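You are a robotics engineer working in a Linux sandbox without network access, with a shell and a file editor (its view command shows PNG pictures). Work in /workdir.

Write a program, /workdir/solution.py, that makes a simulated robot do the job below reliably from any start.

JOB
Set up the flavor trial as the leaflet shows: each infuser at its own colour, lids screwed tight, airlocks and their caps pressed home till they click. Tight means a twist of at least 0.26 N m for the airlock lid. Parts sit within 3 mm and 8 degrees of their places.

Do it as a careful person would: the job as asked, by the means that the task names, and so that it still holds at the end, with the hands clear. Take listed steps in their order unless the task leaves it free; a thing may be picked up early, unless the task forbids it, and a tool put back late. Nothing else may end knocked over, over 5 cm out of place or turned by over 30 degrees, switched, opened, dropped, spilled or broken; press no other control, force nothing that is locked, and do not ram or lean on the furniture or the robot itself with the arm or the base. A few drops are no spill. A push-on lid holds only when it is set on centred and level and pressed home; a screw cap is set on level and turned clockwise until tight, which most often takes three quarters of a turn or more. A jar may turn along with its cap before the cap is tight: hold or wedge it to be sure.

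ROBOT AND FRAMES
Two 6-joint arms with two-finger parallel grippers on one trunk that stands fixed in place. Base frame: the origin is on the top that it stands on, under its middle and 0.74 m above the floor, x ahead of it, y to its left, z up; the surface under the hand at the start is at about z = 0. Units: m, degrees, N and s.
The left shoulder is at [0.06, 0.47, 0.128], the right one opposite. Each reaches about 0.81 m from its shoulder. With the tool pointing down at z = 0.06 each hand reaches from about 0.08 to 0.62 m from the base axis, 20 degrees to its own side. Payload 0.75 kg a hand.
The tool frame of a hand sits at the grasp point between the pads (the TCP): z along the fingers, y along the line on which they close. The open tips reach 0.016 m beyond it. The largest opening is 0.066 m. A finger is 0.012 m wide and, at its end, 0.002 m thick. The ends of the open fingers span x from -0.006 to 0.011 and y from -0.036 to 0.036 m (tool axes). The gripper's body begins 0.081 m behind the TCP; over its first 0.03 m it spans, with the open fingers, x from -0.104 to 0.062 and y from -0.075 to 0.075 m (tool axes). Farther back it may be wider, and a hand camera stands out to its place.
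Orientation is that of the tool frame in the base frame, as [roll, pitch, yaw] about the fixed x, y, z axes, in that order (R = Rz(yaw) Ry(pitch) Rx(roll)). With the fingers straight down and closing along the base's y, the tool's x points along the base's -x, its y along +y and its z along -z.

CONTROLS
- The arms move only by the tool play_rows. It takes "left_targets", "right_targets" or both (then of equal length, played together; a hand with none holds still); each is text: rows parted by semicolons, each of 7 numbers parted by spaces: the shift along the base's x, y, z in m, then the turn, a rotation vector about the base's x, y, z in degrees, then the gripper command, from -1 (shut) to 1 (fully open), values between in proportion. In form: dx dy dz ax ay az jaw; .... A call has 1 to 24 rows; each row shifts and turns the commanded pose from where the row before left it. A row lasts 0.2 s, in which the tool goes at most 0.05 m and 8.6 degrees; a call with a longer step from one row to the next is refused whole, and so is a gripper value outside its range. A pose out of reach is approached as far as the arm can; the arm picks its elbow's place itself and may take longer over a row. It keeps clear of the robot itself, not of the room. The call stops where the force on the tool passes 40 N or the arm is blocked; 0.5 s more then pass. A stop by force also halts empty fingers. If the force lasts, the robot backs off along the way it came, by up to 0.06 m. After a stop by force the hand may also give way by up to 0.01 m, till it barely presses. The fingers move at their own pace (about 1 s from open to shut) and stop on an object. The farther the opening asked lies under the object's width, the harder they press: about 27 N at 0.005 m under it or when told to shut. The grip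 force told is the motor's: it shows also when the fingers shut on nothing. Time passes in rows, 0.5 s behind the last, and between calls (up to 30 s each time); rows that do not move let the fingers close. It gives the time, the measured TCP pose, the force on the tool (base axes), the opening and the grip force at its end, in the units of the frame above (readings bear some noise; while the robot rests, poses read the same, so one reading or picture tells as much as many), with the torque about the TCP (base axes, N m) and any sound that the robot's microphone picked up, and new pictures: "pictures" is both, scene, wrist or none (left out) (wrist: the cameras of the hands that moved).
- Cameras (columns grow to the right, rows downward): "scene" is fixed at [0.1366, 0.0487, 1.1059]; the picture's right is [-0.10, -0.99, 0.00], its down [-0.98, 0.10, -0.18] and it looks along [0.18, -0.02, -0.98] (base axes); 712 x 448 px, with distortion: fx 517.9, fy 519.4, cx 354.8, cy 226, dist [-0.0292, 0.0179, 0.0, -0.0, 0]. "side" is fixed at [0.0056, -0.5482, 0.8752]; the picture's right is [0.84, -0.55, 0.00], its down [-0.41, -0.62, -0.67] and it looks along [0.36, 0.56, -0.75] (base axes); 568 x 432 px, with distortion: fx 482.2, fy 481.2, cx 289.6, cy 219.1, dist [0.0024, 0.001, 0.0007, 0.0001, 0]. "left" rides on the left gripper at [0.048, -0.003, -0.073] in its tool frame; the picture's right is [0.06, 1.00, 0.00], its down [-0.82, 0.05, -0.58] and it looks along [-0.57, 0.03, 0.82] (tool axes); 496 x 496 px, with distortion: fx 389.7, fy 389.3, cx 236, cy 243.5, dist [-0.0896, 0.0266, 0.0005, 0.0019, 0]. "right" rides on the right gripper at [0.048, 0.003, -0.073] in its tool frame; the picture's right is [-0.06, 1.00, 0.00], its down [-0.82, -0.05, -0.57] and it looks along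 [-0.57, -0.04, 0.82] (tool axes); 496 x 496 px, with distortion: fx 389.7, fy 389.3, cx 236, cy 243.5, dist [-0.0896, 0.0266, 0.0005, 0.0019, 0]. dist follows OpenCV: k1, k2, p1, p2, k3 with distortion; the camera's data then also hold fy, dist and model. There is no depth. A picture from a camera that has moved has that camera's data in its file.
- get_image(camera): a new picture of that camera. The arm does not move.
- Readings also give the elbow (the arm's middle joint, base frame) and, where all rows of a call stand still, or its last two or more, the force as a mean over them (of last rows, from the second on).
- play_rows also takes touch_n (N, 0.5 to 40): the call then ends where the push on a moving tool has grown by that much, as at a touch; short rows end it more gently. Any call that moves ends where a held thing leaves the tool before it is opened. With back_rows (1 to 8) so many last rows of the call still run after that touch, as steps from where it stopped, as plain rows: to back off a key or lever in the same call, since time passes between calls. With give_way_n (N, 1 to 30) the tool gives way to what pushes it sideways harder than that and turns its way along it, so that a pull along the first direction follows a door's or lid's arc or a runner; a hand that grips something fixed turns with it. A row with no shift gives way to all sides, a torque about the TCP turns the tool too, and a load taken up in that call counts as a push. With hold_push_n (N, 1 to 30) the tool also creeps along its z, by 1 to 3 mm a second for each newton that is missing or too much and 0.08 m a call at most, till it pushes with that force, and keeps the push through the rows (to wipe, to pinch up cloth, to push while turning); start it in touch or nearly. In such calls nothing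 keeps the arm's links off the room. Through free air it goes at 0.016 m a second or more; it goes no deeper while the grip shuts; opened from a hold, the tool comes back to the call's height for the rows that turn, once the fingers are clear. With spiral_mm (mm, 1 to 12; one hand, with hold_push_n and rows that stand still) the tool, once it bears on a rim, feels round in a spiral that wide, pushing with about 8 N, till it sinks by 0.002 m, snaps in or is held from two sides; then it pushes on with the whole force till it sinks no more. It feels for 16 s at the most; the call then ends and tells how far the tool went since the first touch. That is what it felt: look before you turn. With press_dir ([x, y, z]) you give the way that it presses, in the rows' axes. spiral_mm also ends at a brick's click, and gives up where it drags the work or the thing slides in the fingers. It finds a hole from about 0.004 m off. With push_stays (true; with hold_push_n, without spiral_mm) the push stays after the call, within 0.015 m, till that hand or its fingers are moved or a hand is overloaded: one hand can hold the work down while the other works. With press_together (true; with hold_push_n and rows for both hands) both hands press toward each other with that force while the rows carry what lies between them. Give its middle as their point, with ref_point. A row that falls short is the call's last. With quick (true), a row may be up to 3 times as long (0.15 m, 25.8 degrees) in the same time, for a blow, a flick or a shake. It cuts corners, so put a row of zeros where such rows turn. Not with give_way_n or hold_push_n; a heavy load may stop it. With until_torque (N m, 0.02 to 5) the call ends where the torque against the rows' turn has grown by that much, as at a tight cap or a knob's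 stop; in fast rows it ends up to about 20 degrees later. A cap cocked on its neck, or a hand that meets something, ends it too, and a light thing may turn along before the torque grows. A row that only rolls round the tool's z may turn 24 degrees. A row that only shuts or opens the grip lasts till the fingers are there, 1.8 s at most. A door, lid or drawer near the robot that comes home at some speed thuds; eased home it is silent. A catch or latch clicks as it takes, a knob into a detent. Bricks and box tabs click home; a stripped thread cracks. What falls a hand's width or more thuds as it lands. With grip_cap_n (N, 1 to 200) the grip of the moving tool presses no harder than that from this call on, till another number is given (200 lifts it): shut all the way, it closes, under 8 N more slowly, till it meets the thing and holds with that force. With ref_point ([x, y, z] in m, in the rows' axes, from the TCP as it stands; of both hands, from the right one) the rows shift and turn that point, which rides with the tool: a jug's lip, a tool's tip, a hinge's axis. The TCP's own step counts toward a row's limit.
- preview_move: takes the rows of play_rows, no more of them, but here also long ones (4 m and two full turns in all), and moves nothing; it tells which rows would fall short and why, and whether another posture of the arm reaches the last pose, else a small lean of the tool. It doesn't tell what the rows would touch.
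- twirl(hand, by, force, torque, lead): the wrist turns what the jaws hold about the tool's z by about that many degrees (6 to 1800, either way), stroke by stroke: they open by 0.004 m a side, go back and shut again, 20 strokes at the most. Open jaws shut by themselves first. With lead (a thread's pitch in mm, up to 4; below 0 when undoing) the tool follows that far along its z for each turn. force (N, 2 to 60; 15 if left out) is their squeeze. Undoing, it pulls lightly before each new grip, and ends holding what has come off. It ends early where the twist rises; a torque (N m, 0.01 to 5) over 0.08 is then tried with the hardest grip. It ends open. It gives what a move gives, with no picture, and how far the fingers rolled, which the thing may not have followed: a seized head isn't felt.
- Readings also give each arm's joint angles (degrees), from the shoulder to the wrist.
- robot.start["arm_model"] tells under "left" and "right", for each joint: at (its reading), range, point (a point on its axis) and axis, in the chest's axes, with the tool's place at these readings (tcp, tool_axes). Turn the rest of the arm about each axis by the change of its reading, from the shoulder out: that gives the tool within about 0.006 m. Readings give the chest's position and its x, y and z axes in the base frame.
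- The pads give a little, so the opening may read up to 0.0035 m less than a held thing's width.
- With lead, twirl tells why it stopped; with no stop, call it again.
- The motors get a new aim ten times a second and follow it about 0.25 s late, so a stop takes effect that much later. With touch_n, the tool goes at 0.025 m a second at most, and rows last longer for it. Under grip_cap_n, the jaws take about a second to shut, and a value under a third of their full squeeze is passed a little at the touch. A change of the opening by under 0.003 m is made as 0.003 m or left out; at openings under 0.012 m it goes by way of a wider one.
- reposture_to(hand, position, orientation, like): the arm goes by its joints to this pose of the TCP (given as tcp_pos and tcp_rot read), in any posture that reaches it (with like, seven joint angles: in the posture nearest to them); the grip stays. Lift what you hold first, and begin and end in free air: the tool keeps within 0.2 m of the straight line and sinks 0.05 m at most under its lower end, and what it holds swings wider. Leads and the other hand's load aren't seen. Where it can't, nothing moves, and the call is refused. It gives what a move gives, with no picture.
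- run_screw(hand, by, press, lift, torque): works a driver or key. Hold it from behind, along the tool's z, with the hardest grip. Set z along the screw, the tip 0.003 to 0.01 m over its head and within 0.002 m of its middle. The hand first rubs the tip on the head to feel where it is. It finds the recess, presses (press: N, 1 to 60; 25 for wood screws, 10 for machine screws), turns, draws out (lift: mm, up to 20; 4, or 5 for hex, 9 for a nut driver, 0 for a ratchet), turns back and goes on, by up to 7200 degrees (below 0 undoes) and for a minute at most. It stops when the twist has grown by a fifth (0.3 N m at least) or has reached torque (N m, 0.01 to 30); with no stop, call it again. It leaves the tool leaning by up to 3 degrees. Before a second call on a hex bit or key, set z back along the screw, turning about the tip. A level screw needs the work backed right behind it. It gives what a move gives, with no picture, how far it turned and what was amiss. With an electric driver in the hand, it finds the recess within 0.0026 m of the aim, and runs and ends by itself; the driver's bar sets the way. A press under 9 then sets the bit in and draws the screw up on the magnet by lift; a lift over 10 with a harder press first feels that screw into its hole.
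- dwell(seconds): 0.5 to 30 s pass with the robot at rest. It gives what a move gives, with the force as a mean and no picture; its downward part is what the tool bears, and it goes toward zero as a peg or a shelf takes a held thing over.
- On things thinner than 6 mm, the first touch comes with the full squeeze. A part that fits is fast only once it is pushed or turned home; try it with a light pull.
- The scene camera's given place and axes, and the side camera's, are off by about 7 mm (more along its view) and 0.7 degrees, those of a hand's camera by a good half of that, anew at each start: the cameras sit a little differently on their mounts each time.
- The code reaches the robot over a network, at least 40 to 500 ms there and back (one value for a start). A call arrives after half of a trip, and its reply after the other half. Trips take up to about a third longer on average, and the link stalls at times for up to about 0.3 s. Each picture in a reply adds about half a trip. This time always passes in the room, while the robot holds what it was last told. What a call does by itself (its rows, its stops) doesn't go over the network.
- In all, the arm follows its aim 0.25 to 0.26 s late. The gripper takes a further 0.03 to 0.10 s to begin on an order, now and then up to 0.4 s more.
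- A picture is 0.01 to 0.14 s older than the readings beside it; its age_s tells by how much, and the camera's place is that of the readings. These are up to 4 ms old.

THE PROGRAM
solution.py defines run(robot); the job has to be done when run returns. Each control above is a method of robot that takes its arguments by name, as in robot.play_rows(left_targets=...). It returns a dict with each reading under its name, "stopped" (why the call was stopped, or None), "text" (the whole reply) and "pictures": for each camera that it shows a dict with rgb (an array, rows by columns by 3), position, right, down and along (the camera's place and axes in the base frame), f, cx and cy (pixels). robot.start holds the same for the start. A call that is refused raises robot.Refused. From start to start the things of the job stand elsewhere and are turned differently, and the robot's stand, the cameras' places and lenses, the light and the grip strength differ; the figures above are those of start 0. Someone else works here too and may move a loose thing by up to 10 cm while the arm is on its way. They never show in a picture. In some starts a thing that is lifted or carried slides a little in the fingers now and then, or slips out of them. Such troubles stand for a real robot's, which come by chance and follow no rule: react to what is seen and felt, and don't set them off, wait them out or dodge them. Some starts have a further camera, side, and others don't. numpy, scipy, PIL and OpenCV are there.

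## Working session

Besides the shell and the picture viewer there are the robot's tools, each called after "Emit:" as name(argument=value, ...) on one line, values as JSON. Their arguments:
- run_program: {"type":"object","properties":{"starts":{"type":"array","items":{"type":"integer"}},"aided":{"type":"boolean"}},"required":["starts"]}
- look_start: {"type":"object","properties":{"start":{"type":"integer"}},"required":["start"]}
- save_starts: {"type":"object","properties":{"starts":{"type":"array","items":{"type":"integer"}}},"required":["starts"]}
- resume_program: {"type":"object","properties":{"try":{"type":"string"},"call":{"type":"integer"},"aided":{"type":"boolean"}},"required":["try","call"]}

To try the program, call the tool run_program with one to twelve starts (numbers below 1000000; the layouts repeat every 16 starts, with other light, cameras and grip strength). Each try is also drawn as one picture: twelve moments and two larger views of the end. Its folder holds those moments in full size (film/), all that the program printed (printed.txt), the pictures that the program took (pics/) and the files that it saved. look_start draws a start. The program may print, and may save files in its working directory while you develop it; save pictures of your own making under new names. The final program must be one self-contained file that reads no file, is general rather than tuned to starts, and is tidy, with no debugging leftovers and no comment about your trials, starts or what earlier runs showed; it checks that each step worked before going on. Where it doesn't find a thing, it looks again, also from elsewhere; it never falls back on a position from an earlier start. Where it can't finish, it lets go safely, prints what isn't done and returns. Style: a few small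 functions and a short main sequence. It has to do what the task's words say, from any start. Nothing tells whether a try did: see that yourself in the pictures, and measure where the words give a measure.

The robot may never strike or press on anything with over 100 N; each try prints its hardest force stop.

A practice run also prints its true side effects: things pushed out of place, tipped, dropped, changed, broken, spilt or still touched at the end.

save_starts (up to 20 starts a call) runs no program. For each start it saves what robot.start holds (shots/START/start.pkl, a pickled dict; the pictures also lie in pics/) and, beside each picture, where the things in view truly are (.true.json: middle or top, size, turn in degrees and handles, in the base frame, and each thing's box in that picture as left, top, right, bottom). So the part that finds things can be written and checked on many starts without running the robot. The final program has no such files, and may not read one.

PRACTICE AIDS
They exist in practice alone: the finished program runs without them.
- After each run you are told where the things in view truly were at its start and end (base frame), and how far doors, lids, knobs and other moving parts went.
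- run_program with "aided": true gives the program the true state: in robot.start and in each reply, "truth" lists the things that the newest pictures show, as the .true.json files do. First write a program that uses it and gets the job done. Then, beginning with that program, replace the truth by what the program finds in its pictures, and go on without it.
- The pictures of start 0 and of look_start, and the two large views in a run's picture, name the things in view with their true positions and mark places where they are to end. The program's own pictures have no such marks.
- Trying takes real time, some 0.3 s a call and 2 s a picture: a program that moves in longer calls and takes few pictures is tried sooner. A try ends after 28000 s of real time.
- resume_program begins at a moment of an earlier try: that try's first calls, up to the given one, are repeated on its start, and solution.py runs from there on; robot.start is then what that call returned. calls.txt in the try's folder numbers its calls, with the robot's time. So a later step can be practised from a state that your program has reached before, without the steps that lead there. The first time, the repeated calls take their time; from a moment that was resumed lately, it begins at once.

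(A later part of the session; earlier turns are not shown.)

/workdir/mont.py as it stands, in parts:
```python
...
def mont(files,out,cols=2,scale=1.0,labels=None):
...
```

View /workdir/v/a.png

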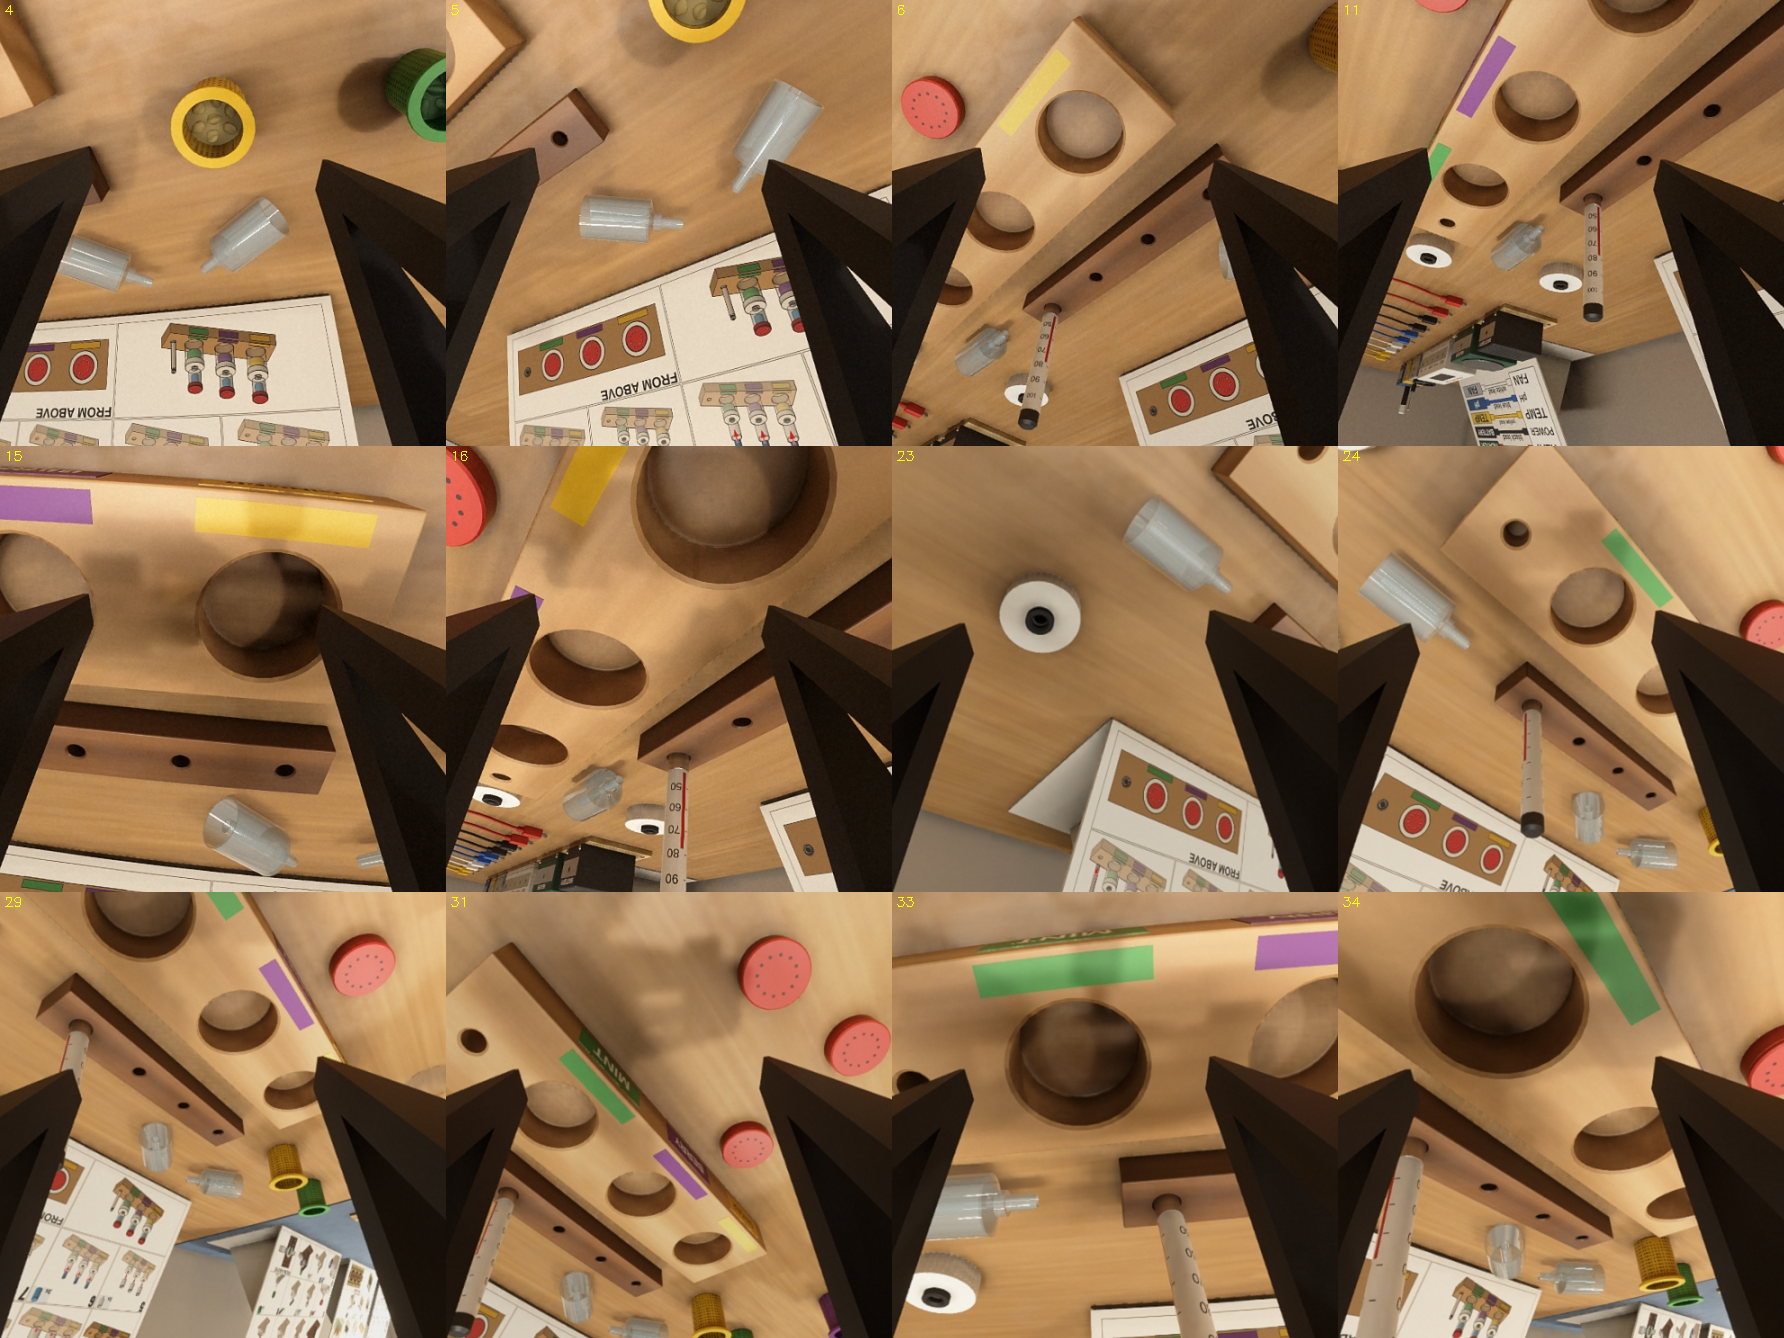

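```bash
cd /workdir; cat > dev/kin.py <<'E'
import numpy as np
from scipy.spatial.transform import Rotation as Rot
J6=[0,1,3,4,5,6]
class Kin:
    def __init__(s,m,chest):
        s.at=np.radians(np.array(m['at'])[J6]);s.pt=np.array(m['point'])[J6]+chest;s.ax=np.array(m['axis'])[J6]
        s.ax/=np.linalg.norm(s.ax,axis=1)[:,None]
        s.tcp=np.array(m['tcp'])+chest;s.R0=Rot.from_matrix(np.array(m['tool_axes']).T).as_matrix()
    def fk(s,q,jac=False):
        R=np.eye(3);t=np.zeros(3);A=[];P=[]
        for i in range(6):
            A.append(R@s.ax[i]);P.append(R@s.pt[i]+t)
            r=Rot.from_rotvec(s.ax[i]*(q[i]-s.at[i])).as_matrix()
            t=R@(s.pt[i]-r@s.pt[i])+t;R=R@r
        p=R@s.tcp+t
        if jac:
            A=np.array(A);P=np.array(P)
            return p,R@s.R0,np.vstack([np.cross(A,p-P).T,A.T]),P
        return p,R@s.R0
    def ik(s,p,R,q):
        q=np.array(q,float)
        for _ in range(30):
            a,b,J,_=s.fk(q,True)
            e=np.r_[p-a,Rot.from_matrix(R@b.T).as_rotvec()]
            if np.abs(e).max()<1e-7:break
            q+=np.linalg.solve(J.T@J+1e-6*np.eye(6),J.T@e)
        return q
def pose(o,h): return np.array(o[h+'_tcp_pos']),Rot.from_euler('xyz',o[h+'_tcp_rot'],degrees=True).as_matrix()
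def qof(o,h): return np.radians(np.array(o[h+'_joint angles'])[J6])
E
cat > t1.py <<'E'
import sys;sys.path.insert(0,'dev')
from kin import *
import pickle
np.set_printoptions(suppress=True,precision=2,linewidth=200)
L=pickle.load(open('runs/005_start12/log.pkl','rb'))
K={h:Kin(L[0]['arm_model'][h],np.array([0,0,0.128])) for h in('left','right')}
for h in K:
    k=K[h];p,R,J,P=k.fk(np.zeros(6),True);print(h,p*1000,'\n',R,'\n',J[3:].T,'\n',P*1000)
for l in L[1:20:2]:
    h=l['hand'];p,R=pose(l,h);q=qof(l,h);a,b=K[h].fk(q)
    c=l['pictures'].get(h)
    s=''
    if c: s=str(R.T@(c['position']-p)*1000)+str(R.T@c['along'])
    print(h,np.degrees(q),(a-p)*1000,Rot.from_matrix(b@R.T).as_rotvec(degrees=True),s)
L=pickle.load(open('runs/004_start0/log.pkl','rb'))
k=Kin(L[0]['arm_model']['left'],np.array([0,0,0.128]))
qp=None
for l in L[1:76:2]:
    q=k.ik(*pose(l,'left'),qof(l,'left'));qc=k.ik(l['cp'],l['cR'],q)
    _,_,J,_=k.fk(q,True);tau=J.T@np.r_[l['left_ft_force'],l['left_moment']]
    if qp is not None: print(np.degrees(q-qp),np.degrees(qc-q),tau)
    qp=q
E
python3 t1.py
```

```text
left [119.44 470.04 927.87] 
 [[ 1.  0. -0.]
 [-0.  1.  0.]
 [ 0. -0.  1.]] 
 [[ 0.  0. -1.]
 [-0.  1.  0.]
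 [-0.  1. -0.]
 [ 0. -0. -1.]
 [-0.  1. -0.]
 [ 0. -0. -1.]] 
 [[ 60.   470.    80.  ]
 [ 60.   470.   128.  ]
 [119.57 470.   428.  ]
 [119.59 470.02 628.02]
 [119.49 470.02 728.03]
 [119.58 470.03 832.86]]
right [ 119.37 -469.97  927.74] 
 [[ 1. -0. -0.]
 [ 0.  1.  0.]
 [ 0. -0.  1.]] 
 [[ 0.  0.  1.]
 [-0.  1.  0.]
 [-0.  1. -0.]
 [-0.  0.  1.]
 [-0.  1. -0.]
 [-0.  0.  1.]] 
 [[  60.   -470.     80.  ]
 [  60.   -470.    128.  ]
 [ 119.53 -469.97  427.99]
 [ 119.51 -470.03  628.03]
 [ 119.51 -470.01  728.01]
 [ 119.55 -470.03  832.73]]
left [  0.  -31.7 113.9   0.2  97.2   0.4] [-0.06  0.06  0.12] [-0.    0.05  0.03] 
left [ 36.6 -23.  124.    0.   78.8  36.2] [0.34 0.06 0.02] [-0.02 -0.01  0.05] [ 47.22  -3.16 -73.16][-0.57  0.03  0.82]
left [35.5 13.3 84.   0.3 83.1 -3.8] [ 0.31  0.2  -0.13] [ 0.02 -0.1   0.09] [ 47.39  -3.08 -73.15][-0.58  0.04  0.82]
left [54.9  7.9 91.1 -1.4 81.5 55.2] [-0.27  0.02 -0.16] [ 0.   -0.    0.03] [ 47.46  -2.88 -73.23][-0.57  0.03  0.82]
left [ 54.3   8.6  89.6   0.4  84.6 -45.3] [ 0.1  -0.26 -0.39] [ 0.04 -0.04 -0.03] [ 47.4   -2.21 -73.18][-0.58  0.04  0.82]
left [62.   5.5 97.4 -0.9 57.8  2.6] [0.48 0.32 0.04] [-0.01 -0.12  0.03] [ 47.47  -2.93 -72.99][-0.58  0.04  0.82]
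left [67.9  5.9 98.1  0.1 76.5  7.3] [-0.05 -0.06 -0.25] [-0.05  0.01 -0.02] [ 47.21  -2.49 -73.19][-0.57  0.04  0.82]
left [59.8 21.5 88.7 -0.2 69.6 59.9] [ 0.3   0.41 -0.37] [ 0.02 -0.01 -0.02] [ 47.42  -3.14 -73.14][-0.57  0.03  0.82]
left [58.8  8.8 86.3  0.3 70.3 -1.1] [ 0.61 -0.06  0.49] [-0.1  -0.13  0.04] [ 47.49  -3.08 -73.22][-0.58  0.04  0.82]
left [ 49.6 -13.3  96.5  -0.1  96.8  -0.4] [ 0.07  0.25 -0.27] [0.04 0.03 0.07] [ 47.31  -2.89 -73.09][-0.57  0.03  0.82]
[ 0.04  0.22 -0.16 -0.16 -0.15 -0.19] [-0.07  0.16 -1.05  0.02  0.09 -0.28] [0.27 0.98 3.46 0.27 2.   0.12]
[-0.1   0.22 -0.47  0.09  0.05 -0.42] [-0.36  0.28 -0.98  0.04  0.09 -0.28] [0.3  0.91 3.46 0.21 1.85 0.12]
[-0.48  0.24 -0.33  0.02  0.08 -0.47] [-0.28  0.37 -1.05  0.13  0.07 -0.23] [0.19 0.73 3.11 0.13 1.7  0.11]
[-0.13  0.17 -0.22  0.04  0.15 -0.14] [-0.14  0.2  -0.83  0.09 -0.07 -0.08] [-0.07  0.59  2.22 -0.02  1.28  0.02]
[ 0.07 -0.05  0.07  0.06 -0.13  0.15] [ 0.17 -0.09 -0.5  -0.08 -0.    0.19] [-0.48 -0.23 -1.19 -0.25 -0.61 -0.06]
[ 0.28  0.02  0.01 -0.07 -0.03  0.3 ] [ 0.29 -0.45 -0.12 -0.11 -0.03  0.31] [-0.14 -0.39 -2.32 -0.09 -1.3  -0.08]
[ 0.48 -0.05  0.39 -0.2  -0.13  0.45] [ 0.2  -0.74 -0.12 -0.03  0.05  0.29] [ 0.04  0.09 -2.77 -0.09 -1.83 -0.1 ]
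[ 0.19 -0.46  0.51  0.15 -0.27  0.13] [ 0.41 -0.61 -0.25 -0.29  0.27  0.58] [-0.43 -0.43 -3.28 -0.32 -1.98 -0.11]
[ 0.38 -0.05  0.16 -0.01 -0.01  0.47] [ 0.43 -0.88 -0.03 -0.39  0.24  0.54] [-0.32 -0.55 -3.22 -0.21 -1.85 -0.08]
[ 0.26 -0.33  0.42 -0.08 -0.19  0.28] [ 0.17 -0.55 -0.45 -0.31  0.43  0.26] [-0.12  0.17 -1.25 -0.09 -0.99 -0.03]
[-0.01 -0.02  0.    0.    0.02 -0.01] [-0.22 -0.21 -0.83 -0.2   0.45 -0.16] [ 0.39  0.92 -0.15  0.22 -0.64  0.08]
[-0.39 -0.    0.01  0.1  -0.01 -0.42] [-0.23  0.12 -1.22 -0.19  0.51 -0.17] [0.11 1.02 1.91 0.07 0.82 0.08]
[-0.34  0.01 -0.14  0.11  0.03 -0.47] [-0.24  0.06 -1.   -0.21  0.46 -0.07] [0.08 0.75 2.04 0.02 0.95 0.03]
[-0.5  -0.06  0.04  0.11  0.02 -0.43] [-0.03 -0.33 -0.52 -0.23  0.36  0.04] [ 0.52 -0.29 -2.29  0.27 -1.47  0.11]
[-0.22 -0.2   0.2   0.06  0.1  -0.24] [-0.12 -0.57 -0.2  -0.21  0.18 -0.04] [-0.12 -0.11 -3.   -0.07 -1.93  0.06]
[-0.15 -0.09  0.2   0.04 -0.11 -0.16] [ 0.04 -0.48 -0.4  -0.26  0.3   0.12] [ 0.23 -0.34 -2.64  0.1  -1.56 -0.  ]
[0. 0. 0. 0. 0. 0.] [ 0.34 -0.04 -0.92 -0.34  0.37  0.44] [-0.06  0.96  1.3  -0.12  0.4  -0.11]
[ 0.1   0.04 -0.09  0.08  0.04  0.07] [ 0.53  0.37 -1.35 -0.5   0.4   0.69] [-0.3   1.1   2.86 -0.13  1.34 -0.09]
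[ 0.32  0.33 -0.56 -0.1   0.03  0.35] [ 0.5   0.49 -1.32 -0.48  0.45  0.65] [-0.23  0.48  3.24 -0.1   1.92 -0.09]
[ 0.36  0.56 -0.58 -0.1   0.02  0.39] [ 0.43  0.38 -1.27 -0.46  0.51  0.57] [-0.68  0.94  3.23 -0.34  1.7  -0.08]
[ 0.3   0.43 -0.4  -0.19 -0.03  0.37] [ 0.41  0.4  -1.41 -0.35  0.63  0.51] [-0.32  0.75  3.17 -0.12  1.78 -0.09]
[ 0.1   0.25 -0.35 -0.03  0.11  0.11] [ 0.3   0.15 -1.05 -0.32  0.53  0.4 ] [-0.27  0.72  2.1  -0.1   1.03 -0.04]
[ 0.   -0.   -0.02  0.    0.02 -0.  ] [ 0.02 -0.3  -0.5  -0.25  0.42  0.1 ] [ 0.16 -0.14 -1.3   0.08 -0.87  0.03]
[ 0.   -0.18  0.41  0.01 -0.03  0.  ] [-0.27 -0.57 -0.38 -0.18  0.36 -0.21] [ 0.05 -0.25 -3.27  0.03 -2.09  0.1 ]
[-0.21 -0.28  0.28  0.08  0.   -0.33] [-0.21 -0.55 -0.64 -0.22  0.6  -0.04] [ 0.2   0.16 -1.83  0.09 -1.44  0.08]
[ 0.03 -0.16 -0.02 -0.08  0.69  0.06] [-0.24 -0.45 -1.12 -0.14  0.47 -0.11] [ 0.09  1.84  1.13  0.02 -0.18  0.05]
[-0.03  0.01 -0.16  0.02  0.35 -0.04] [-0.21 -0.51 -1.47 -0.16  0.69 -0.08] [0.46 1.64 1.7  0.22 0.29 0.06]
[-0.   -0.01 -0.37 -0.02  0.38  0.1 ] [-0.21 -0.5  -1.1  -0.14  0.31 -0.18] [ 0.2   1.    0.38  0.07 -0.18  0.08]
[-0.17 -0.01 -0.03  0.13 -0.57 -0.31] [-0.04 -0.44 -0.56 -0.27  0.31  0.14] [ 0.2   0.41 -1.47  0.06 -1.11  0.02]
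[ 0.02 -0.02  0.05 -0.03 -0.43  0.03] [-0.06 -0.35 -0.11 -0.25  0.18  0.13] [-0.15 -0.77 -2.53 -0.14 -1.25  0.01]
[ 0.02 -0.08  0.63 -0.04 -0.55  0.14] [-0.08 -0.21 -0.24 -0.21  0.16 -0.  ] [ 0.11 -0.66 -2.8  -0.02 -1.48 -0.03]
[ 0.    0.02  0.4  -0.01 -0.52  0.01] [-0.08 -0.16 -0.15 -0.21  0.12 -0.  ] [-0.06 -0.42 -2.35 -0.08 -1.28 -0.01]
[-0.    0.02  0.61 -0.   -0.63  0.01] [-0.08 -0.1  -0.27 -0.21  0.19  0.  ] [-0.06 -0.6  -2.58 -0.07 -1.37 -0.02]
[-0.01 -0.05  0.09 -0.   -0.14 -0.01] [-0.07 -0.06 -0.36 -0.2   0.33  0.01] [-0.06 -0.06 -0.65 -0.04 -0.5  -0.  ]
[-0.01  0.05 -0.01  0.03  0.36 -0.02] [-0.06 -0.18 -0.84 -0.23  0.54  0.02] [0.41 0.3  0.69 0.15 0.21 0.01]
[-0.04 -0.1   0.03  0.07  0.47 -0.16] [-0.02 -0.16 -1.36 -0.29  0.63  0.17] [ 0.16  1.49  2.21  0.08  0.73 -0.01]
[-0.23 -0.   -0.96  0.01  0.46 -0.14] [ 0.21 -0.19 -0.65 -0.3   0.46  0.31] [-0.3  -0.33 -1.33 -0.2  -0.71 -0.03]
```

```bash
cd /workdir; cat runs/005_start12/pics/005_left.json; echo; ls runs/005_start12/pics | tr '\n' ' '; python3 -c "
import pickle
L=pickle.load(open('runs/005_start12/log.pkl','rb'))
print(L[4].keys()); print(L[4]['pictures']['left'].keys()); print([t for t in L[4]['truth'] if 'box' in t]);print(L[4]['text'])
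import json
print(json.load(open('shots/0/pics/000_left.true.json')))
"
```

```text
{"position": [0.3658, 0.2509, 0.242], "right": [0.5841, 0.8117, -0.0066], "down": [0.669, -0.4767, 0.5702], "along": [0.4597, -0.3376, -0.8214], "f": 389.7, "cx": 236.0, "cy": 243.5, "fy": 389.3, "dist": [-0.0896, 0.0266, 0.0005, 0.0019, 0], "model": "radial", "age_s": 0.03}
000_left.json 000_left.png 000_right.json 000_right.png 000_scene.json 000_scene.png 000_side.json 000_side.png 002_right.json 002_right.png 002_scene.json 002_scene.png 003_left.json 003_left.png 004_left.json 004_left.png 005_left.json 005_left.png 007_left.json 007_left.png 008_left.json 008_left.png 009_left.json 009_left.png 011_left.json 011_left.png 013_left.json 013_left.png 014_left.json 014_left.png 015_left.json 015_left.png 017_left.json 017_left.png 018_left.json 018_left.png 019_left.json 019_left.png 021_left.json 021_left.png 022_left.json 022_left.png 023_left.json 023_left.png 025_left.json 025_left.png 026_left.json 026_left.png 027_right.json 027_right.png 029_right.json 029_right.png 030_right.json 030_right.png 031_right.json 031_right.png 032_right.json 032_right.png 034_right.json 034_right.png 035_right.json 035_right.png 037_right.json 037_right.png 038_right.json 038_right.png 039_right.json 039_right.png 041_right.json 041_right.png 042_right.json 042_right.png 043_right.json 043_right.png 045_right.json 045_right.png 046_right.json 046_right.png 047_right.json 047_right.png 049_right.json 049_right.png 050_right.json 050_right.png dict_keys(['stopped', 'text', 't', 'left_tcp_pos', 'left_tcp_rot', 'left_ft_force', 'left_moment', 'left_grip_width', 'left_gripper_force', 'left_joint angles', 'left_elbow', 'right_tcp_pos', 'right_tcp_rot', 'right_ft_force', 'right_moment', 'right_grip_width',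 'right_gripper_force', 'right_joint angles', 'right_elbow', "left joints allow a turn about the tool's z of", 'chest position', 'chest axes', 'truth', 'pictures', 'hand', 'cp', 'cR'])
dict_keys(['position', 'right', 'down', 'along', 'f', 'cx', 'cy', 'fy', 'dist', 'model', 'age_s', 'rgb'])
[]
t: 6.6
left_tcp_pos: [0.3558, 0.2705, 0.1636]
left_tcp_rot: [179.8, -0.9, 160.1]
left_ft_force: [-7.9, 3.3, -1.9]
left_moment: [-0.02, -0.13, 0.12]
left_grip_width: 0.066
left_gripper_force: 0.0
left_joint angles: [34.0, 1.4, 0.0, 100.8, 0.0, 78.8, 14.1]
left_elbow: [0.1152, 0.433, 0.427]
right_tcp_pos: [0.2525, -0.4692, 0.253]
right_tcp_rot: [-179.9, 0.2, -179.7]
right_ft_force: [3.8, 0.6, 3.3]
right_moment: [-0.1, -0.08, -0.01]
right_grip_width: 0.066
right_gripper_force: 0.0
right_joint angles: [0.4, -31.5, 0.0, 114.2, -0.1, 97.1, 0.0]
right_elbow: [-0.0459, -0.4709, 0.4149]
left joints allow a turn about the tool's z of: [180.0, -160.0]
chest position: [-0.0003, -0.0, 0.128]
chest axes: [[1.0, 0.0, 0.0], [0.0, 1.0, 0.0], [0.0, 0.0, 1.0]]
{'time_s': 0.0, 'things': [{'name': 'jar holder', 'centre': [0.33, 0.04, 0.017], 'size': [0.33, 0.084, 0.034], 'yaw': -90.0, 'tilt': 0, 'foot_top_z': [0.0, 0.034], 'box': [-28, 20, 33, 130]}, {'name': 'trial jar', 'centre': [0.13, 0.026, 0.048], 'size': [0.053, 0.053, 0.095], 'yaw': -160.0, 'tilt': 0, 'foot_top_z': [0.0, 0.095]}, {'name': 'ginger infuser', 'centre': [0.456, 0.291, 0.024], 'size': [0.048, 0.046, 0.047], 'yaw': 6.0, 'tilt': 0, 'foot_top_z': [0.0, 0.047], 'box': [86, 185, 141, 244]}, {'name': 'airlock bell', 'centre': [0.479, -0.149, 0.019], 'size': [0.021, 0.021, 0.037], 'yaw': 88.0, 'tilt': 0, 'foot_top_z': [0.0, 0.037]}, {'name': 'trial jar', 'centre': [0.384, 0.421, 0.048], 'size': [0.053, 0.053, 0.095], 'yaw': -169.0, 'tilt':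 0, 'foot_top_z': [0.0, 0.095], 'box': [219, 119, 283, 211]}, {'name': 'berry infuser', 'centre': [0.279, 0.444, 0.024], 'size': [0.048, 0.046, 0.047], 'yaw': 23.0, 'tilt': 0, 'foot_top_z': [0.0, 0.047], 'box': [262, -1, 326, 68]}, {'name': 'airlock bell', 'centre': [0.524, -0.013, 0.019], 'size': [0.021, 0.021, 0.037], 'yaw': 76.0, 'tilt': 0, 'foot_top_z': [0.0, 0.037]}, {'name': 'trial jar', 'centre': [0.489, 0.406, 0.048], 'size': [0.053, 0.053, 0.095], 'yaw': -41.0, 'tilt': 0, 'foot_top_z': [0.0, 0.095], 'box': [199, 214, 253, 307]}, {'name': 'mint infuser', 'centre': [0.343, 0.323, 0.024], 'size': [0.048, 0.046, 0.047], 'yaw': -74.0, 'tilt': 0, 'foot_top_z': [0.0, 0.047], 'box': [108, 73, 169, 136]}, {'name': 'airlock bell', 'centre': [0.092, -0.085, 0.019], 'size': [0.021, 0.021, 0.037], 'yaw': 157.0, 'tilt': 0, 'foot_top_z': [0.0, 0.037]}, {'name': 'stick thermometer', 'centre': [0.455, -0.05, 0.067], 'size': [0.014, 0.014, 0.128], 'yaw': -90.0, 'tilt': 0, 'foot_top_z': [0.003, 0.131]}, {'name': 'airlock lid', 'centre': [0.232, -0.248, 0.011], 'size': [0.057, 0.057, 0.022], 'yaw': 132.0, 'tilt': 0, 'foot_top_z': [0.0, 0.022]}, {'name': 'airlock body', 'centre': [0.407, 0.162, 0.018], 'size': [0.036, 0.036, 0.078], 'yaw': -157.0, 'tilt': 90, 'foot_top_z': [0.0, 0.036], 'box': [-29, 136, 34, 175]}, {'name': 'airlock cap', 'centre': [0.235, 0.197, 0.006], 'size': [0.042, 0.042, 0.012], 'yaw': 169.0, 'tilt': 0, 'foot_top_z': [0.0, 0.012]}, {'name': 'airlock lid', 'centre': [0.337, -0.193, 0.011], 'size': [0.057, 0.057, 0.022], 'yaw': -29.0, 'tilt': 0, 'foot_top_z': [0.0, 0.022]}, {'name': 'airlock body', 'centre': [0.484, 0.2, 0.018], 'size': [0.036, 0.036, 0.078], 'yaw': 142.0, 'tilt': 90, 'foot_top_z': [0.0, 0.036]}]}
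```

```bash
cd /workdir; cat > dev/cam0.py <<'E'
import numpy as np,cv2
from scipy.spatial.transform import Rotation as Rot
class Cam:
    def __init__(s,d):
        s.rgb=d.get('rgb');s.t=np.array(d['position'],float)
        s.R=Rot.from_matrix(np.array([d['right'],d['down'],d['along']]).T).as_matrix()
        s.K=np.array([[d['f'],0,d['cx']],[0,d.get('fy',d['f']),d['cy']],[0,0,1]]);s.dist=np.array(d['dist'],float)
    def proj(s,P,R=None,t=None):
        R=s.R if R is None else R;t=s.t if t is None else t
        c=(np.asarray(P)-t)@R
        z=np.maximum(c[...,2],1e-3);x=c[...,0]/z;y=c[...,1]/z
        r=np.minimum(x*x+y*y,1.5);k1,k2,p1,p2,k3=s.dist;g=1+r*(k1+r*(k2+r*k3))
        return np.stack([s.K[0,0]*(x*g+2*p1*x*y+p2*(r+2*x*x))+s.K[0,2],s.K[1,1]*(y*g+2*p2*x*y+p1*(r+2*y*y))+s.K[1,2]],-1)
    def ray(s,uv):
        n=cv2.undistortPoints(np.array(uv,float).reshape(-1,1,2),s.K,s.dist).reshape(-1,2)
        return np.c_[n,np.ones(len(n))]@s.R.T
    def onz(s,uv,z):
        r=s.ray(uv);return s.t+r*((z-s.t[2])/r[:,2])[:,None]
    def rect(s,x0,x1,y0,y1,z,res):
        X,Y=np.meshgrid(np.arange(x1,x0,-res),np.arange(y1,y0,-res),indexing='ij')
        m=s.proj(np.stack([X,Y,X*0+z],-1)).astype(np.float32)
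        return cv2.remap(s.rgb,m[...,0],m[...,1],cv2.INTER_CUBIC)
E
cat > t2.py <<'E'
import sys;sys.path.insert(0,'dev')
from cam0 import *;from mont import *
import pickle
ims=[]
for i,c in ((11,(0.28,-0.01)),(12,(0.291,-0.011))):
    d=pickle.load(open(f'shots/{i}/start.pkl','rb'))
    im=Cam(d['pictures']['scene']).rect(c[0]-.07,c[0]+.17,c[1]-.2,c[1]+.2,0.034,0.0005)[:,:,::-1].copy()
    for k in range(0,800,40): cv2.line(im,(k,470),(k,480),(255,255,255));cv2.line(im,(0,k),(8,k),(255,255,255))
    ims.append(im)
mont(ims,'v/a.png',2)
E
python3 t2.py
```

```text
(no output)
```

View /workdir/v/a.png

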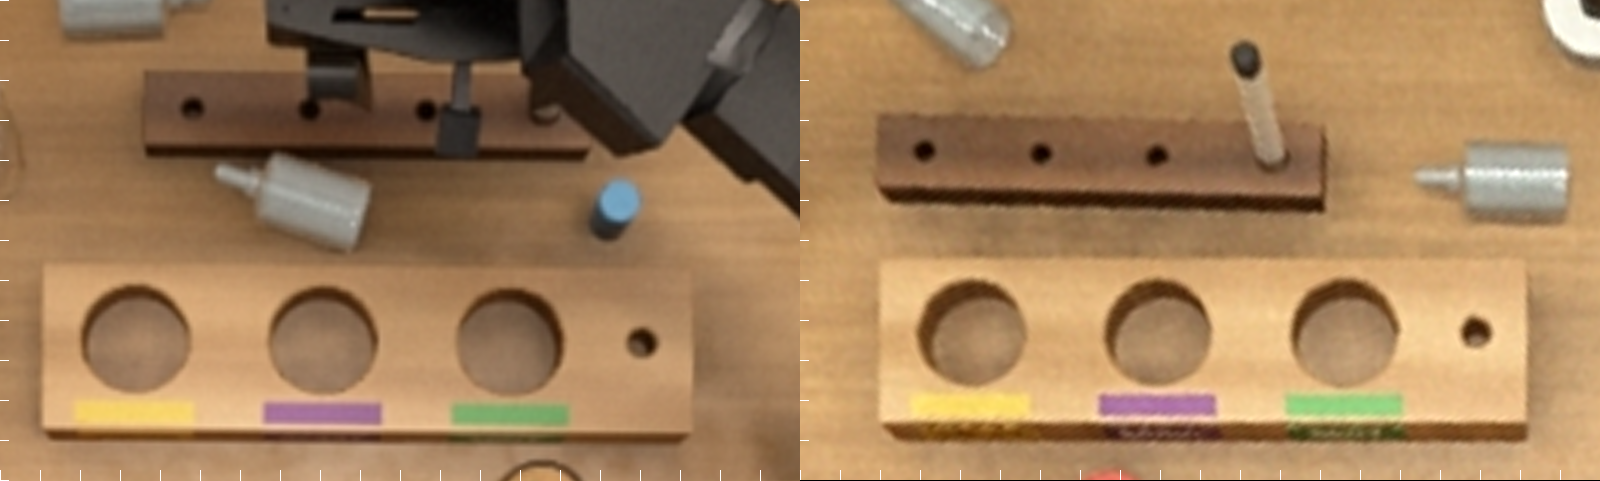

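```bash
cd /workdir; cat > dev/fit0.py <<'E'
import numpy as np,cv2
from scipy.spatial.transform import Rotation as Rot
from cam0 import Cam
def circle(c,r,n=48):
    a=np.arange(n)*2*np.pi/n;u=np.c_[np.cos(a),np.sin(a),0*a]
    return np.array(c)+r*u,np.c_[-u[:,1],u[:,0],0*a]
def seg(a,b,n):
    a=np.array(a,float);b=np.array(b,float);s=(np.arange(n)+.5)/n
    return a+(b-a)*s[:,None],np.tile((b-a)/np.linalg.norm(b-a),(n,1))
def cat(L): return np.vstack([l[0] for l in L]),np.vstack([l[1] for l in L])
D=dict(u0=-0.1175,du=0.095,v=0.003,r=0.0292,ut=0.140,rt=0.009,t0=-0.0395,t1=-0.0285,tw=0.030,L=0.165,W=0.042)
def holder(d=D):
    z=0.034;L=[]
    for k in range(3):
        u=d['u0']+k*d['du'];L.append(circle([u,d['v'],z],d['r']))
        a,b,t0,t1=u-d['tw'],u+d['tw'],d['t0'],d['t1']
        L+=[seg([a,t0,z],[b,t0,z],8),seg([a,t1,z],[b,t1,z],8),seg([a,t0,z],[a,t1,z],4),seg([b,t0,z],[b,t1,z],4)]
    L.append(circle([d['ut'],d['v'],z],d['rt'],16))
    l,w=d['L'],d['W']
    L+=[seg([-l,w,z],[l,w,z],30),seg([-l,-w,z],[-l,w,z],10),seg([l,-w,z],[l,w,z],10)]
    return cat(L)
def place(m,c,yaw):
    R=Rot.from_euler('z',yaw,degrees=True).as_matrix();return m[0]@R.T+[c[0],c[1],0],m[1]@R.T
def feat(rgb,s):
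    return cv2.GaussianBlur(np.log(rgb.astype(np.float32)+12),(0,0),s)
def fingers(rgb):
    m=(cv2.GaussianBlur(rgb,(0,0),1).max(2)<62).astype(np.uint8);m[:120]=0
    m=cv2.morphologyEx(m,cv2.MORPH_OPEN,np.ones((9,9),np.uint8))
    n,lab=cv2.connectedComponents(m);out=np.isin(lab,[v for v in (lab[300,5],lab[300,490],lab[450,5],lab[450,490]) if v])
    return cv2.dilate(out.astype(np.uint8),np.ones((15,15),np.uint8))>0
def samp(I,uv): return cv2.remap(I,uv[...,0].astype(np.float32),uv[...,1].astype(np.float32),cv2.INTER_LINEAR,borderMode=cv2.BORDER_REPLICATE)
def vis(uv,mask):
    h,w=mask.shape;ok=(uv[...,0]>4)&(uv[...,0]<w-5)&(uv[...,1]>4)&(uv[...,1]<h-5)
    return ok&~mask[np.clip(uv[...,1],0,h-1).astype(int),np.clip(uv[...,0],0,w-1).astype(int)]
def normals(cam,P,T,R,t):
    uv=cam.proj(P,R,t);d=cam.proj(P+T*1e-4,R,t)-uv;d/=np.linalg.norm(d,axis=-1,keepdims=True)+1e-12
    return uv,np.stack([d[...,1],-d[...,0]],-1)
def search(I,uv,n,reach):
    s=np.arange(-reach-1,reach+1.01,0.5);pr=samp(I,uv[:,None]+n[:,None]*s[None,:,None])
    g=np.linalg.norm(pr[:,2:]-pr[:,:-2],axis=-1);s=s[1:-1]
    pk=(g[:,1:-1]>=g[:,2:])&(g[:,1:-1]>=g[:,:-2])
    sc=np.minimum(g[:,1:-1],0.06)*pk*np.exp(-0.5*(s[1:-1]/(reach*.7))**2);k=sc.argmax(1)+1;i=np.arange(len(k))
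    a,b,c=g[i,k-1],g[i,k],g[i,k+1]
    return s[k]+0.5*np.clip(0.5*(a-c)/np.minimum(a-2*b+c,-1e-9),-1,1),b*(sc.max(1)>0)
def campose(cam,P,T,R0=None,t0=None,span=7):
    R0=cam.R if R0 is None else R0;t0=cam.t if t0 is None else t0
    mask=fingers(cam.rgb);I=feat(cam.rgb,2.5)
    gx=cv2.Sobel(I,-1,1,0)/8;gy=cv2.Sobel(I,-1,0,1)/8
    g=np.arange(-span,span+.1,0.7);best=(-1,)
    uv,n=normals(cam,P,T,R0,t0)
    for rz in np.arange(-span,span+.1,1.4):
        rv=np.array([[a,b,rz] for a in g for b in g]);Rs=R0@Rot.from_rotvec(rv,degrees=True).as_matrix()
        U=np.array([cam.proj(P,R,t0) for R in Rs])
        e=np.linalg.norm(samp(gx,U)*n[:,0,None]+samp(gy,U)*n[:,1,None],axis=-1)-np.linalg.norm(samp(gx,U)*n[:,1,None]-samp(gy,U)*n[:,0,None],axis=-1)
        sc=(np.clip(e,-.02,.02)*vis(U,mask)).sum(1)
        if sc.max()>best[0]:best=(sc.max(),Rs[sc.argmax()])
    R=best[1];t=t0.copy()
    for reach,sg in ((12,1.5),(10,1.5),(8,1.2),(6,1),(4,1),(3,.8),(2,.8),(2,.8)):
        I=feat(cam.rgb,sg);uv,n=normals(cam,P,T,R,t);d,w=search(I,uv,n,reach);ok=vis(uv,mask)&(w>0.012)
        J=np.zeros((len(P),6))
        for k in range(6):
            e=np.zeros(6);e[k]=1e-5
            J[:,k]=((cam.proj(P,Rot.from_rotvec(e[3:]).as_matrix()@R,t+e[:3])-uv)*n).sum(1)/1e-5
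        x=np.zeros(6)
        for _ in range(6):
            W=ok/(1+((d-J@x)/(reach*.25))**2)
            H=J.T@(J*W[:,None])+np.diag([1/.01**2]*3+[1/.1**2]*3);x=np.linalg.solve(H,J.T@(W*d))
        t=t+x[:3];R=Rot.from_rotvec(x[3:]).as_matrix()@R
    res=d-J@x
    return R,t,dict(n=int((ok&(abs(res)<1)).sum()),nv=int(vis(uv,mask).sum()),sd=np.sqrt(np.diag(np.linalg.inv(H))),uv=uv+n*d[:,None],nrm=n,ok=ok,res=res)
TOP={'infuser':(0.047,0.0232),'cap':(0.012,0.0205),'bell':(0.037,0.010),'lid':(0.018,0.028),'jar':(0.095,0.0235)}
def world(truth,d=D,top=TOP):
    L=[]
    for t in truth:
        k=t['name'].split()[-1]
        if k=='holder':L.append(place(holder(d),t['centre'],t['yaw']))
        elif k in top:L.append(circle([*t['centre'][:2],top[k][0]],top[k][1]))
    return cat(L)
E
cat > t3.py <<'E'
import sys;sys.path.insert(0,'dev')
from fit0 import *;from kin import *;from mont import *
import pickle
np.set_printoptions(suppress=True,precision=1,linewidth=200)
L=pickle.load(open(sys.argv[1]+'/log.pkl','rb'))
P,T=world(L[0]['truth']);ims=[];out=[]
for i,l in enumerate(L[1:],1):
    h=l['hand']
    if h not in l['pictures']:continue
    c=Cam(l['pictures'][h]);fr=((P-c.t)@c.R)[:,2]>0.05;fr&=np.linalg.norm(P-c.t,axis=1)<0.45
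    if fr.sum()<30: continue
    R,t,inf=campose(c,P[fr],T[fr])
    p,Rt=pose(l,h);dR=R@c.R.T;dp=t+dR@(p-c.t)-p
    if inf['n']>60:
        print(i,h[0],np.degrees(qof(l,h)),'dp',dp*1000,'rot',Rot.from_matrix(dR).as_rotvec(degrees=True),'tool',Rt.T@Rot.from_matrix(dR).as_rotvec(degrees=True),inf['n'],inf['nv'],np.degrees(inf['sd'][3:]).max().round(2))
        out.append((i,R,t,inf))
        im=c.rgb[:,:,::-1].copy()
        for u in c.proj(P[fr],R,t): cv2.circle(im,tuple(np.round(u).astype(int)),1,(255,0,0),-1)
        ims.append(im)
mont(ims[:12],'v/a.png',4,0.7)
pickle.dump(out,open(sys.argv[1]+'/poses.pkl','wb'))
E
time python3 t3.py runs/005_start12
```

```text
3 l [ 36.6 -23.  124.    0.   78.8  36.2] dp [-10.2   0.3  -4.3] rot [-3.4 -0.2 -0.1] tool [ 3.4 -0.2  0. ] 105 144 0.21
4 l [ 34.    1.4 100.8   0.   78.8  14.1] dp [ 6.1 -5.   0.5] rot [-0.8  5.8  1.5] tool [ 2.8  5.2 -1.5] 66 75 0.71
6 l [54.5  8.5 90.8  0.  81.   3.5] dp [-6.5  0.8  3.1] rot [-1.4  1.3  0.4] tool [ 1.9 -0.3 -0.4] 111 164 0.63
7 l [54.9  7.9 91.1 -1.4 81.5 55.2] dp [-8.  -5.3  4. ] rot [0.6 1.7 0.3] tool [-0.6  1.7 -0.3] 72 117 0.69
8 l [ 55.    7.9  91.2  -1.4  81.7 115.2] dp [-0.4 -2.3 -0.7] rot [-1.2  4.5  0.9] tool [-3.4  3.3 -0.8] 133 169 0.24
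9 l [ 54.3   8.6  89.6   0.4  84.6 -45.3] dp [-1.6  0.2  2.1] rot [-2.1  2.8  0.2] tool [ 2.4 -2.5 -0. ] 203 314 0.11
10 l [61.9 17.2 78.3 -1.  85.1  1.2] dp [-9.1  1.9  0.4] rot [-1.5  0.5  0.3] tool [ 1.2 -1.1 -0.3] 172 293 0.35
11 l [62.   5.5 97.4 -0.9 57.8  2.6] dp [-6.6  2.8 -1.6] rot [-1.4  0.2  0.8] tool [ 0.6 -1.1 -1. ] 112 213 0.35
12 l [62.  23.1 68.6  0.3 97.7  2.1] dp [-7.4  1.9  0.1] rot [-1.7  1.3 -0.1] tool [ 1.9 -0.8  0.4] 177 305 0.35
13 l [67.9  5.9 98.1  0.1 76.5  7.3] dp [-4.6  2.8  0.5] rot [-1.2  3.   0.7] tool [ 3.2  0.4 -0.7] 190 304 0.12
14 l [68.6  5.4 98.5 -1.3 76.8 69.3] dp [-3.2  0.6 -0.6] rot [-0.7  3.5  1.5] tool [ 0.6  3.5 -1.4] 83 133 0.16
15 l [59.8 21.5 88.7 -0.2 69.6 59.9] dp [-4.8 -1.7 -1.2] rot [2.6 1.9 1.5] tool [-2.6  1.9 -1.5] 66 93 0.33
16 l [ 59.   16.1 100.    1.8  50.4  -2.6] dp [ 0.2  4.9 -0.2] rot [-1.6  2.   1.4] tool [ 2.1 -0.5 -2. ] 130 194 0.24
17 l [58.8  8.8 86.3  0.3 70.3 -1.1] dp [-4.7  3.7  3.3] rot [-1.4  1.6  0. ] tool [ 2.  -0.4 -0.6] 103 185 0.48
18 l [ 71.5 -14.4 108.2   0.   84.7   1.5] dp [-5.7  0.7 -0.4] rot [-1.   3.2 -0.1] tool [ 3.3  0.1 -0. ] 213 306 0.08
19 l [ 49.6 -13.3  96.5  -0.1  96.8  -0.4] dp [-6.9 -2.4 -1. ] rot [-2.4  1.7 -0.3] tool [ 2.8 -0.7  0.3] 149 239 0.2
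20 l [  1.1 -31.7 114.4  -0.4  97.2   0.9] dp [-13.1  -3.7  -9.9] rot [-4.6 -3.8  0.2] tool [ 4.6 -3.8 -0.2] 68 87 0.44
21 r [ 36.7 -23.5 124.2  -0.4  78.9  37.1] dp [-3.2 11.4 -3. ] rot [ 1.8  2.2 -1.3] tool [-1.8  2.2  1.3] 77 79 0.55
24 r [54.5  8.6 90.9 -0.1 80.9  3.8] dp [-16.3   5.4  -2. ] rot [ 1.  -0.4 -1.8] tool [-0.3 -1.1  1.8] 86 146 0.55
25 r [54.8  7.9 91.3 -1.3 81.7 55.1] dp [-6.5  7.6 -3.4] rot [ 1.9  2.2 -0.6] tool [-1.9  2.2  0.6] 100 169 0.49
26 r [ 55.2   7.8  91.2  -1.8  82.1 115.5] dp [-7.6  3.4 -3.5] rot [ 3.2 -0.3 -0.3] tool [-1.8  2.6  0.4] 119 147 0.34
27 r [ 54.2   9.3  88.6   0.3  85.  -45.3] dp [-8.7 -3.5 -4.3] rot [ 2.8  1.5 -1.3] tool [-1.1 -3.   1.1] 147 329 0.13
28 r [61.7 17.3 78.1 -0.6 85.   1.2] dp [-13.4  -1.6  -1. ] rot [ 2.3  0.8 -1. ] tool [-1.8 -1.6  1.1] 145 272 0.31
29 r [62.   5.3 97.8 -1.1 57.7  2.4] dp [-13.3   4.9  -0.6] rot [ 0.9  0.4 -2.5] tool [ 0.1 -0.5  2.6] 119 193 0.28
30 r [62.  23.5 67.7  0.4 98.3  2.3] dp [-6.6 -0.1  4.5] rot [ 1.6  3.9 -1.4] tool [-4.4  0.6  0.7] 141 308 0.16
31 r [67.5  5.5 98.5  0.  76.2  7.4] dp [-14.    2.3  -2.3] rot [ 1.9  1.7 -1.8] tool [-2.4 -0.9  1.8] 159 291 0.13
32 r [69.1  5.5 98.6 -1.5 77.2 69.3] dp [-7.6 -1.9 -5.9] rot [ 4.9  1.5 -0.5] tool [-4.9  1.5  0.6] 96 168 0.33
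33 r [59.8 21.7 87.9  0.3 69.9 59.9] dp [-7.1 11.1 -2.8] rot [-1.7  2.2 -2.3] tool [1.7 2.2 2.4] 73 108 0.42
34 r [ 58.8  15.8 100.5   2.1  50.2  -2.6] dp [-4.8  0.7 -2.3] rot [ 2.4  3.6 -1.6] tool [-3.8 -0.4  2.6] 119 195 0.23
35 r [59.   8.9 86.2  0.1 70.3 -1.3] dp [-10.4   3.3   3.2] rot [ 0.7  1.4 -1.6] tool [-1.1  0.1  1.9] 113 190 0.41
36 r [ 71.8 -14.4 108.3  -0.1  84.8   1.8] dp [-7.6 -0.2 -5.6] rot [ 2.5  3.2 -0.5] tool [-3.8 -1.2  0.6] 218 304 0.13
37 r [ 49.4 -13.   96.2   0.1  97.2  -0.7] dp [-5.9  3.2 -3.9] rot [ 2.3  2.4 -0.3] tool [-3.3 -0.3  0.3] 166 243 0.18
real	0m18.527s
user	0m19.580s
sys	0m1.225s
```

View /workdir/v/a.png

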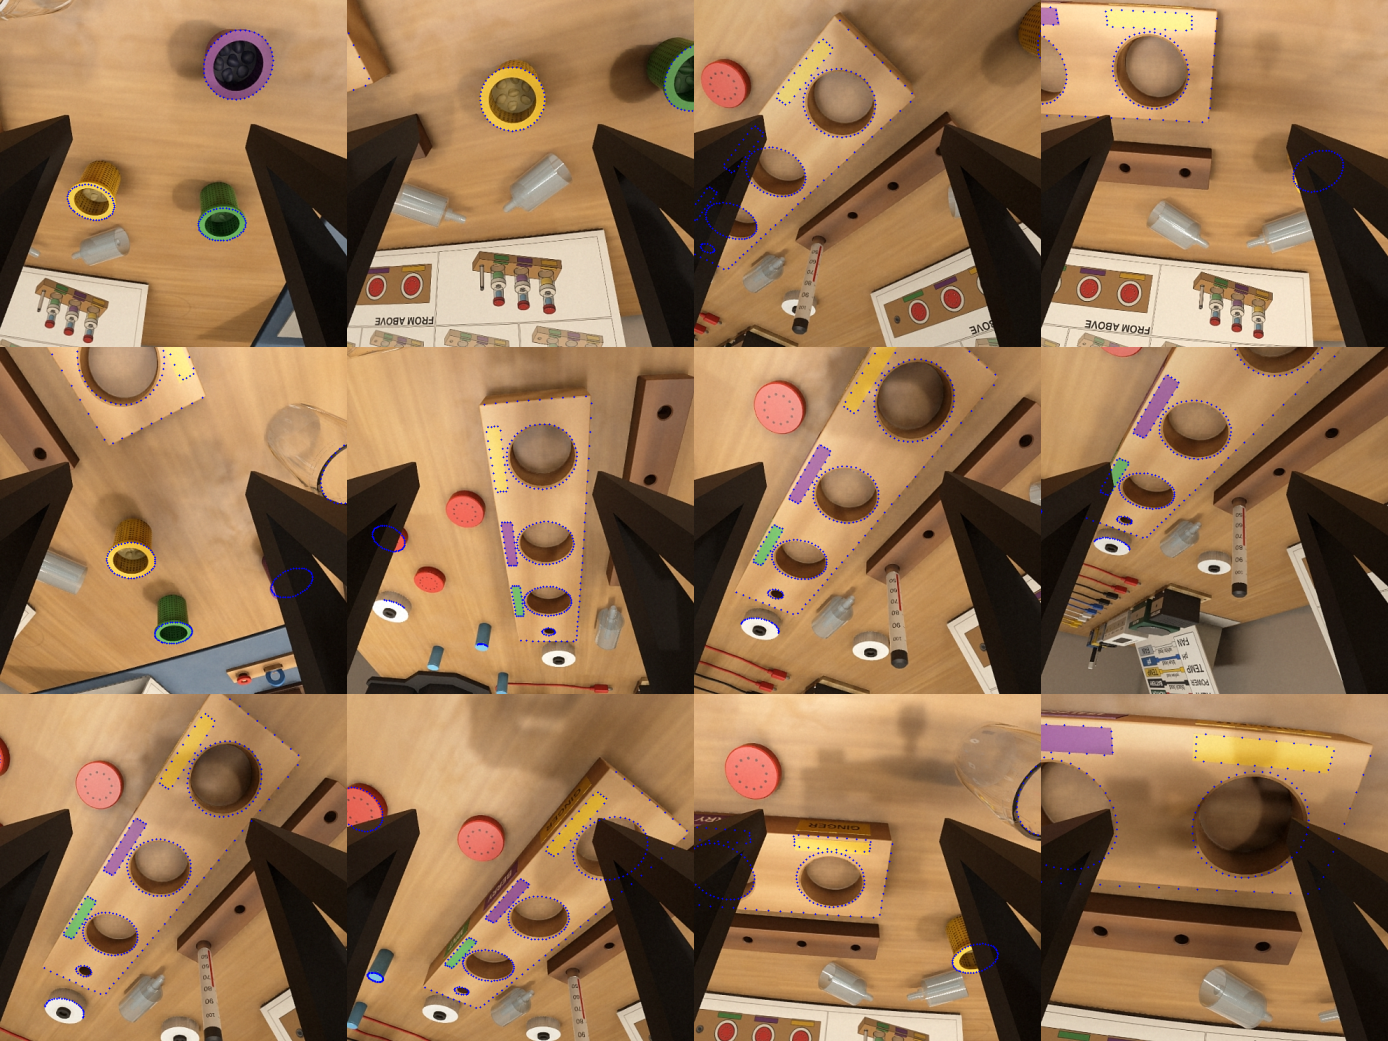

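```bash
cd /workdir; cat > t4.py <<'E'
import sys;sys.path.insert(0,'dev')
from fit0 import *;from kin import *;from mont import *
import pickle
L=pickle.load(open('runs/005_start12/log.pkl','rb'))
def cr(i,x,y,w=150):
    return cv2.resize(L[i]['pictures'][L[i]['hand']]['rgb'][max(0,y-w//2):y+w//2,max(0,x-w//2):x+w//2,::-1],(400,400),interpolation=cv2.INTER_CUBIC)
mont([cr(33,207,190,200),cr(24,197,97,80),cr(23,165,187,120),cr(23,315,110,150),cr(4,237,135,130),cr(31,365,90,110),cr(14,440,80,160),cr(15,275,435,120)],'v/a.png',4)
E
python3 t4.py
```

```text
(no output)
```

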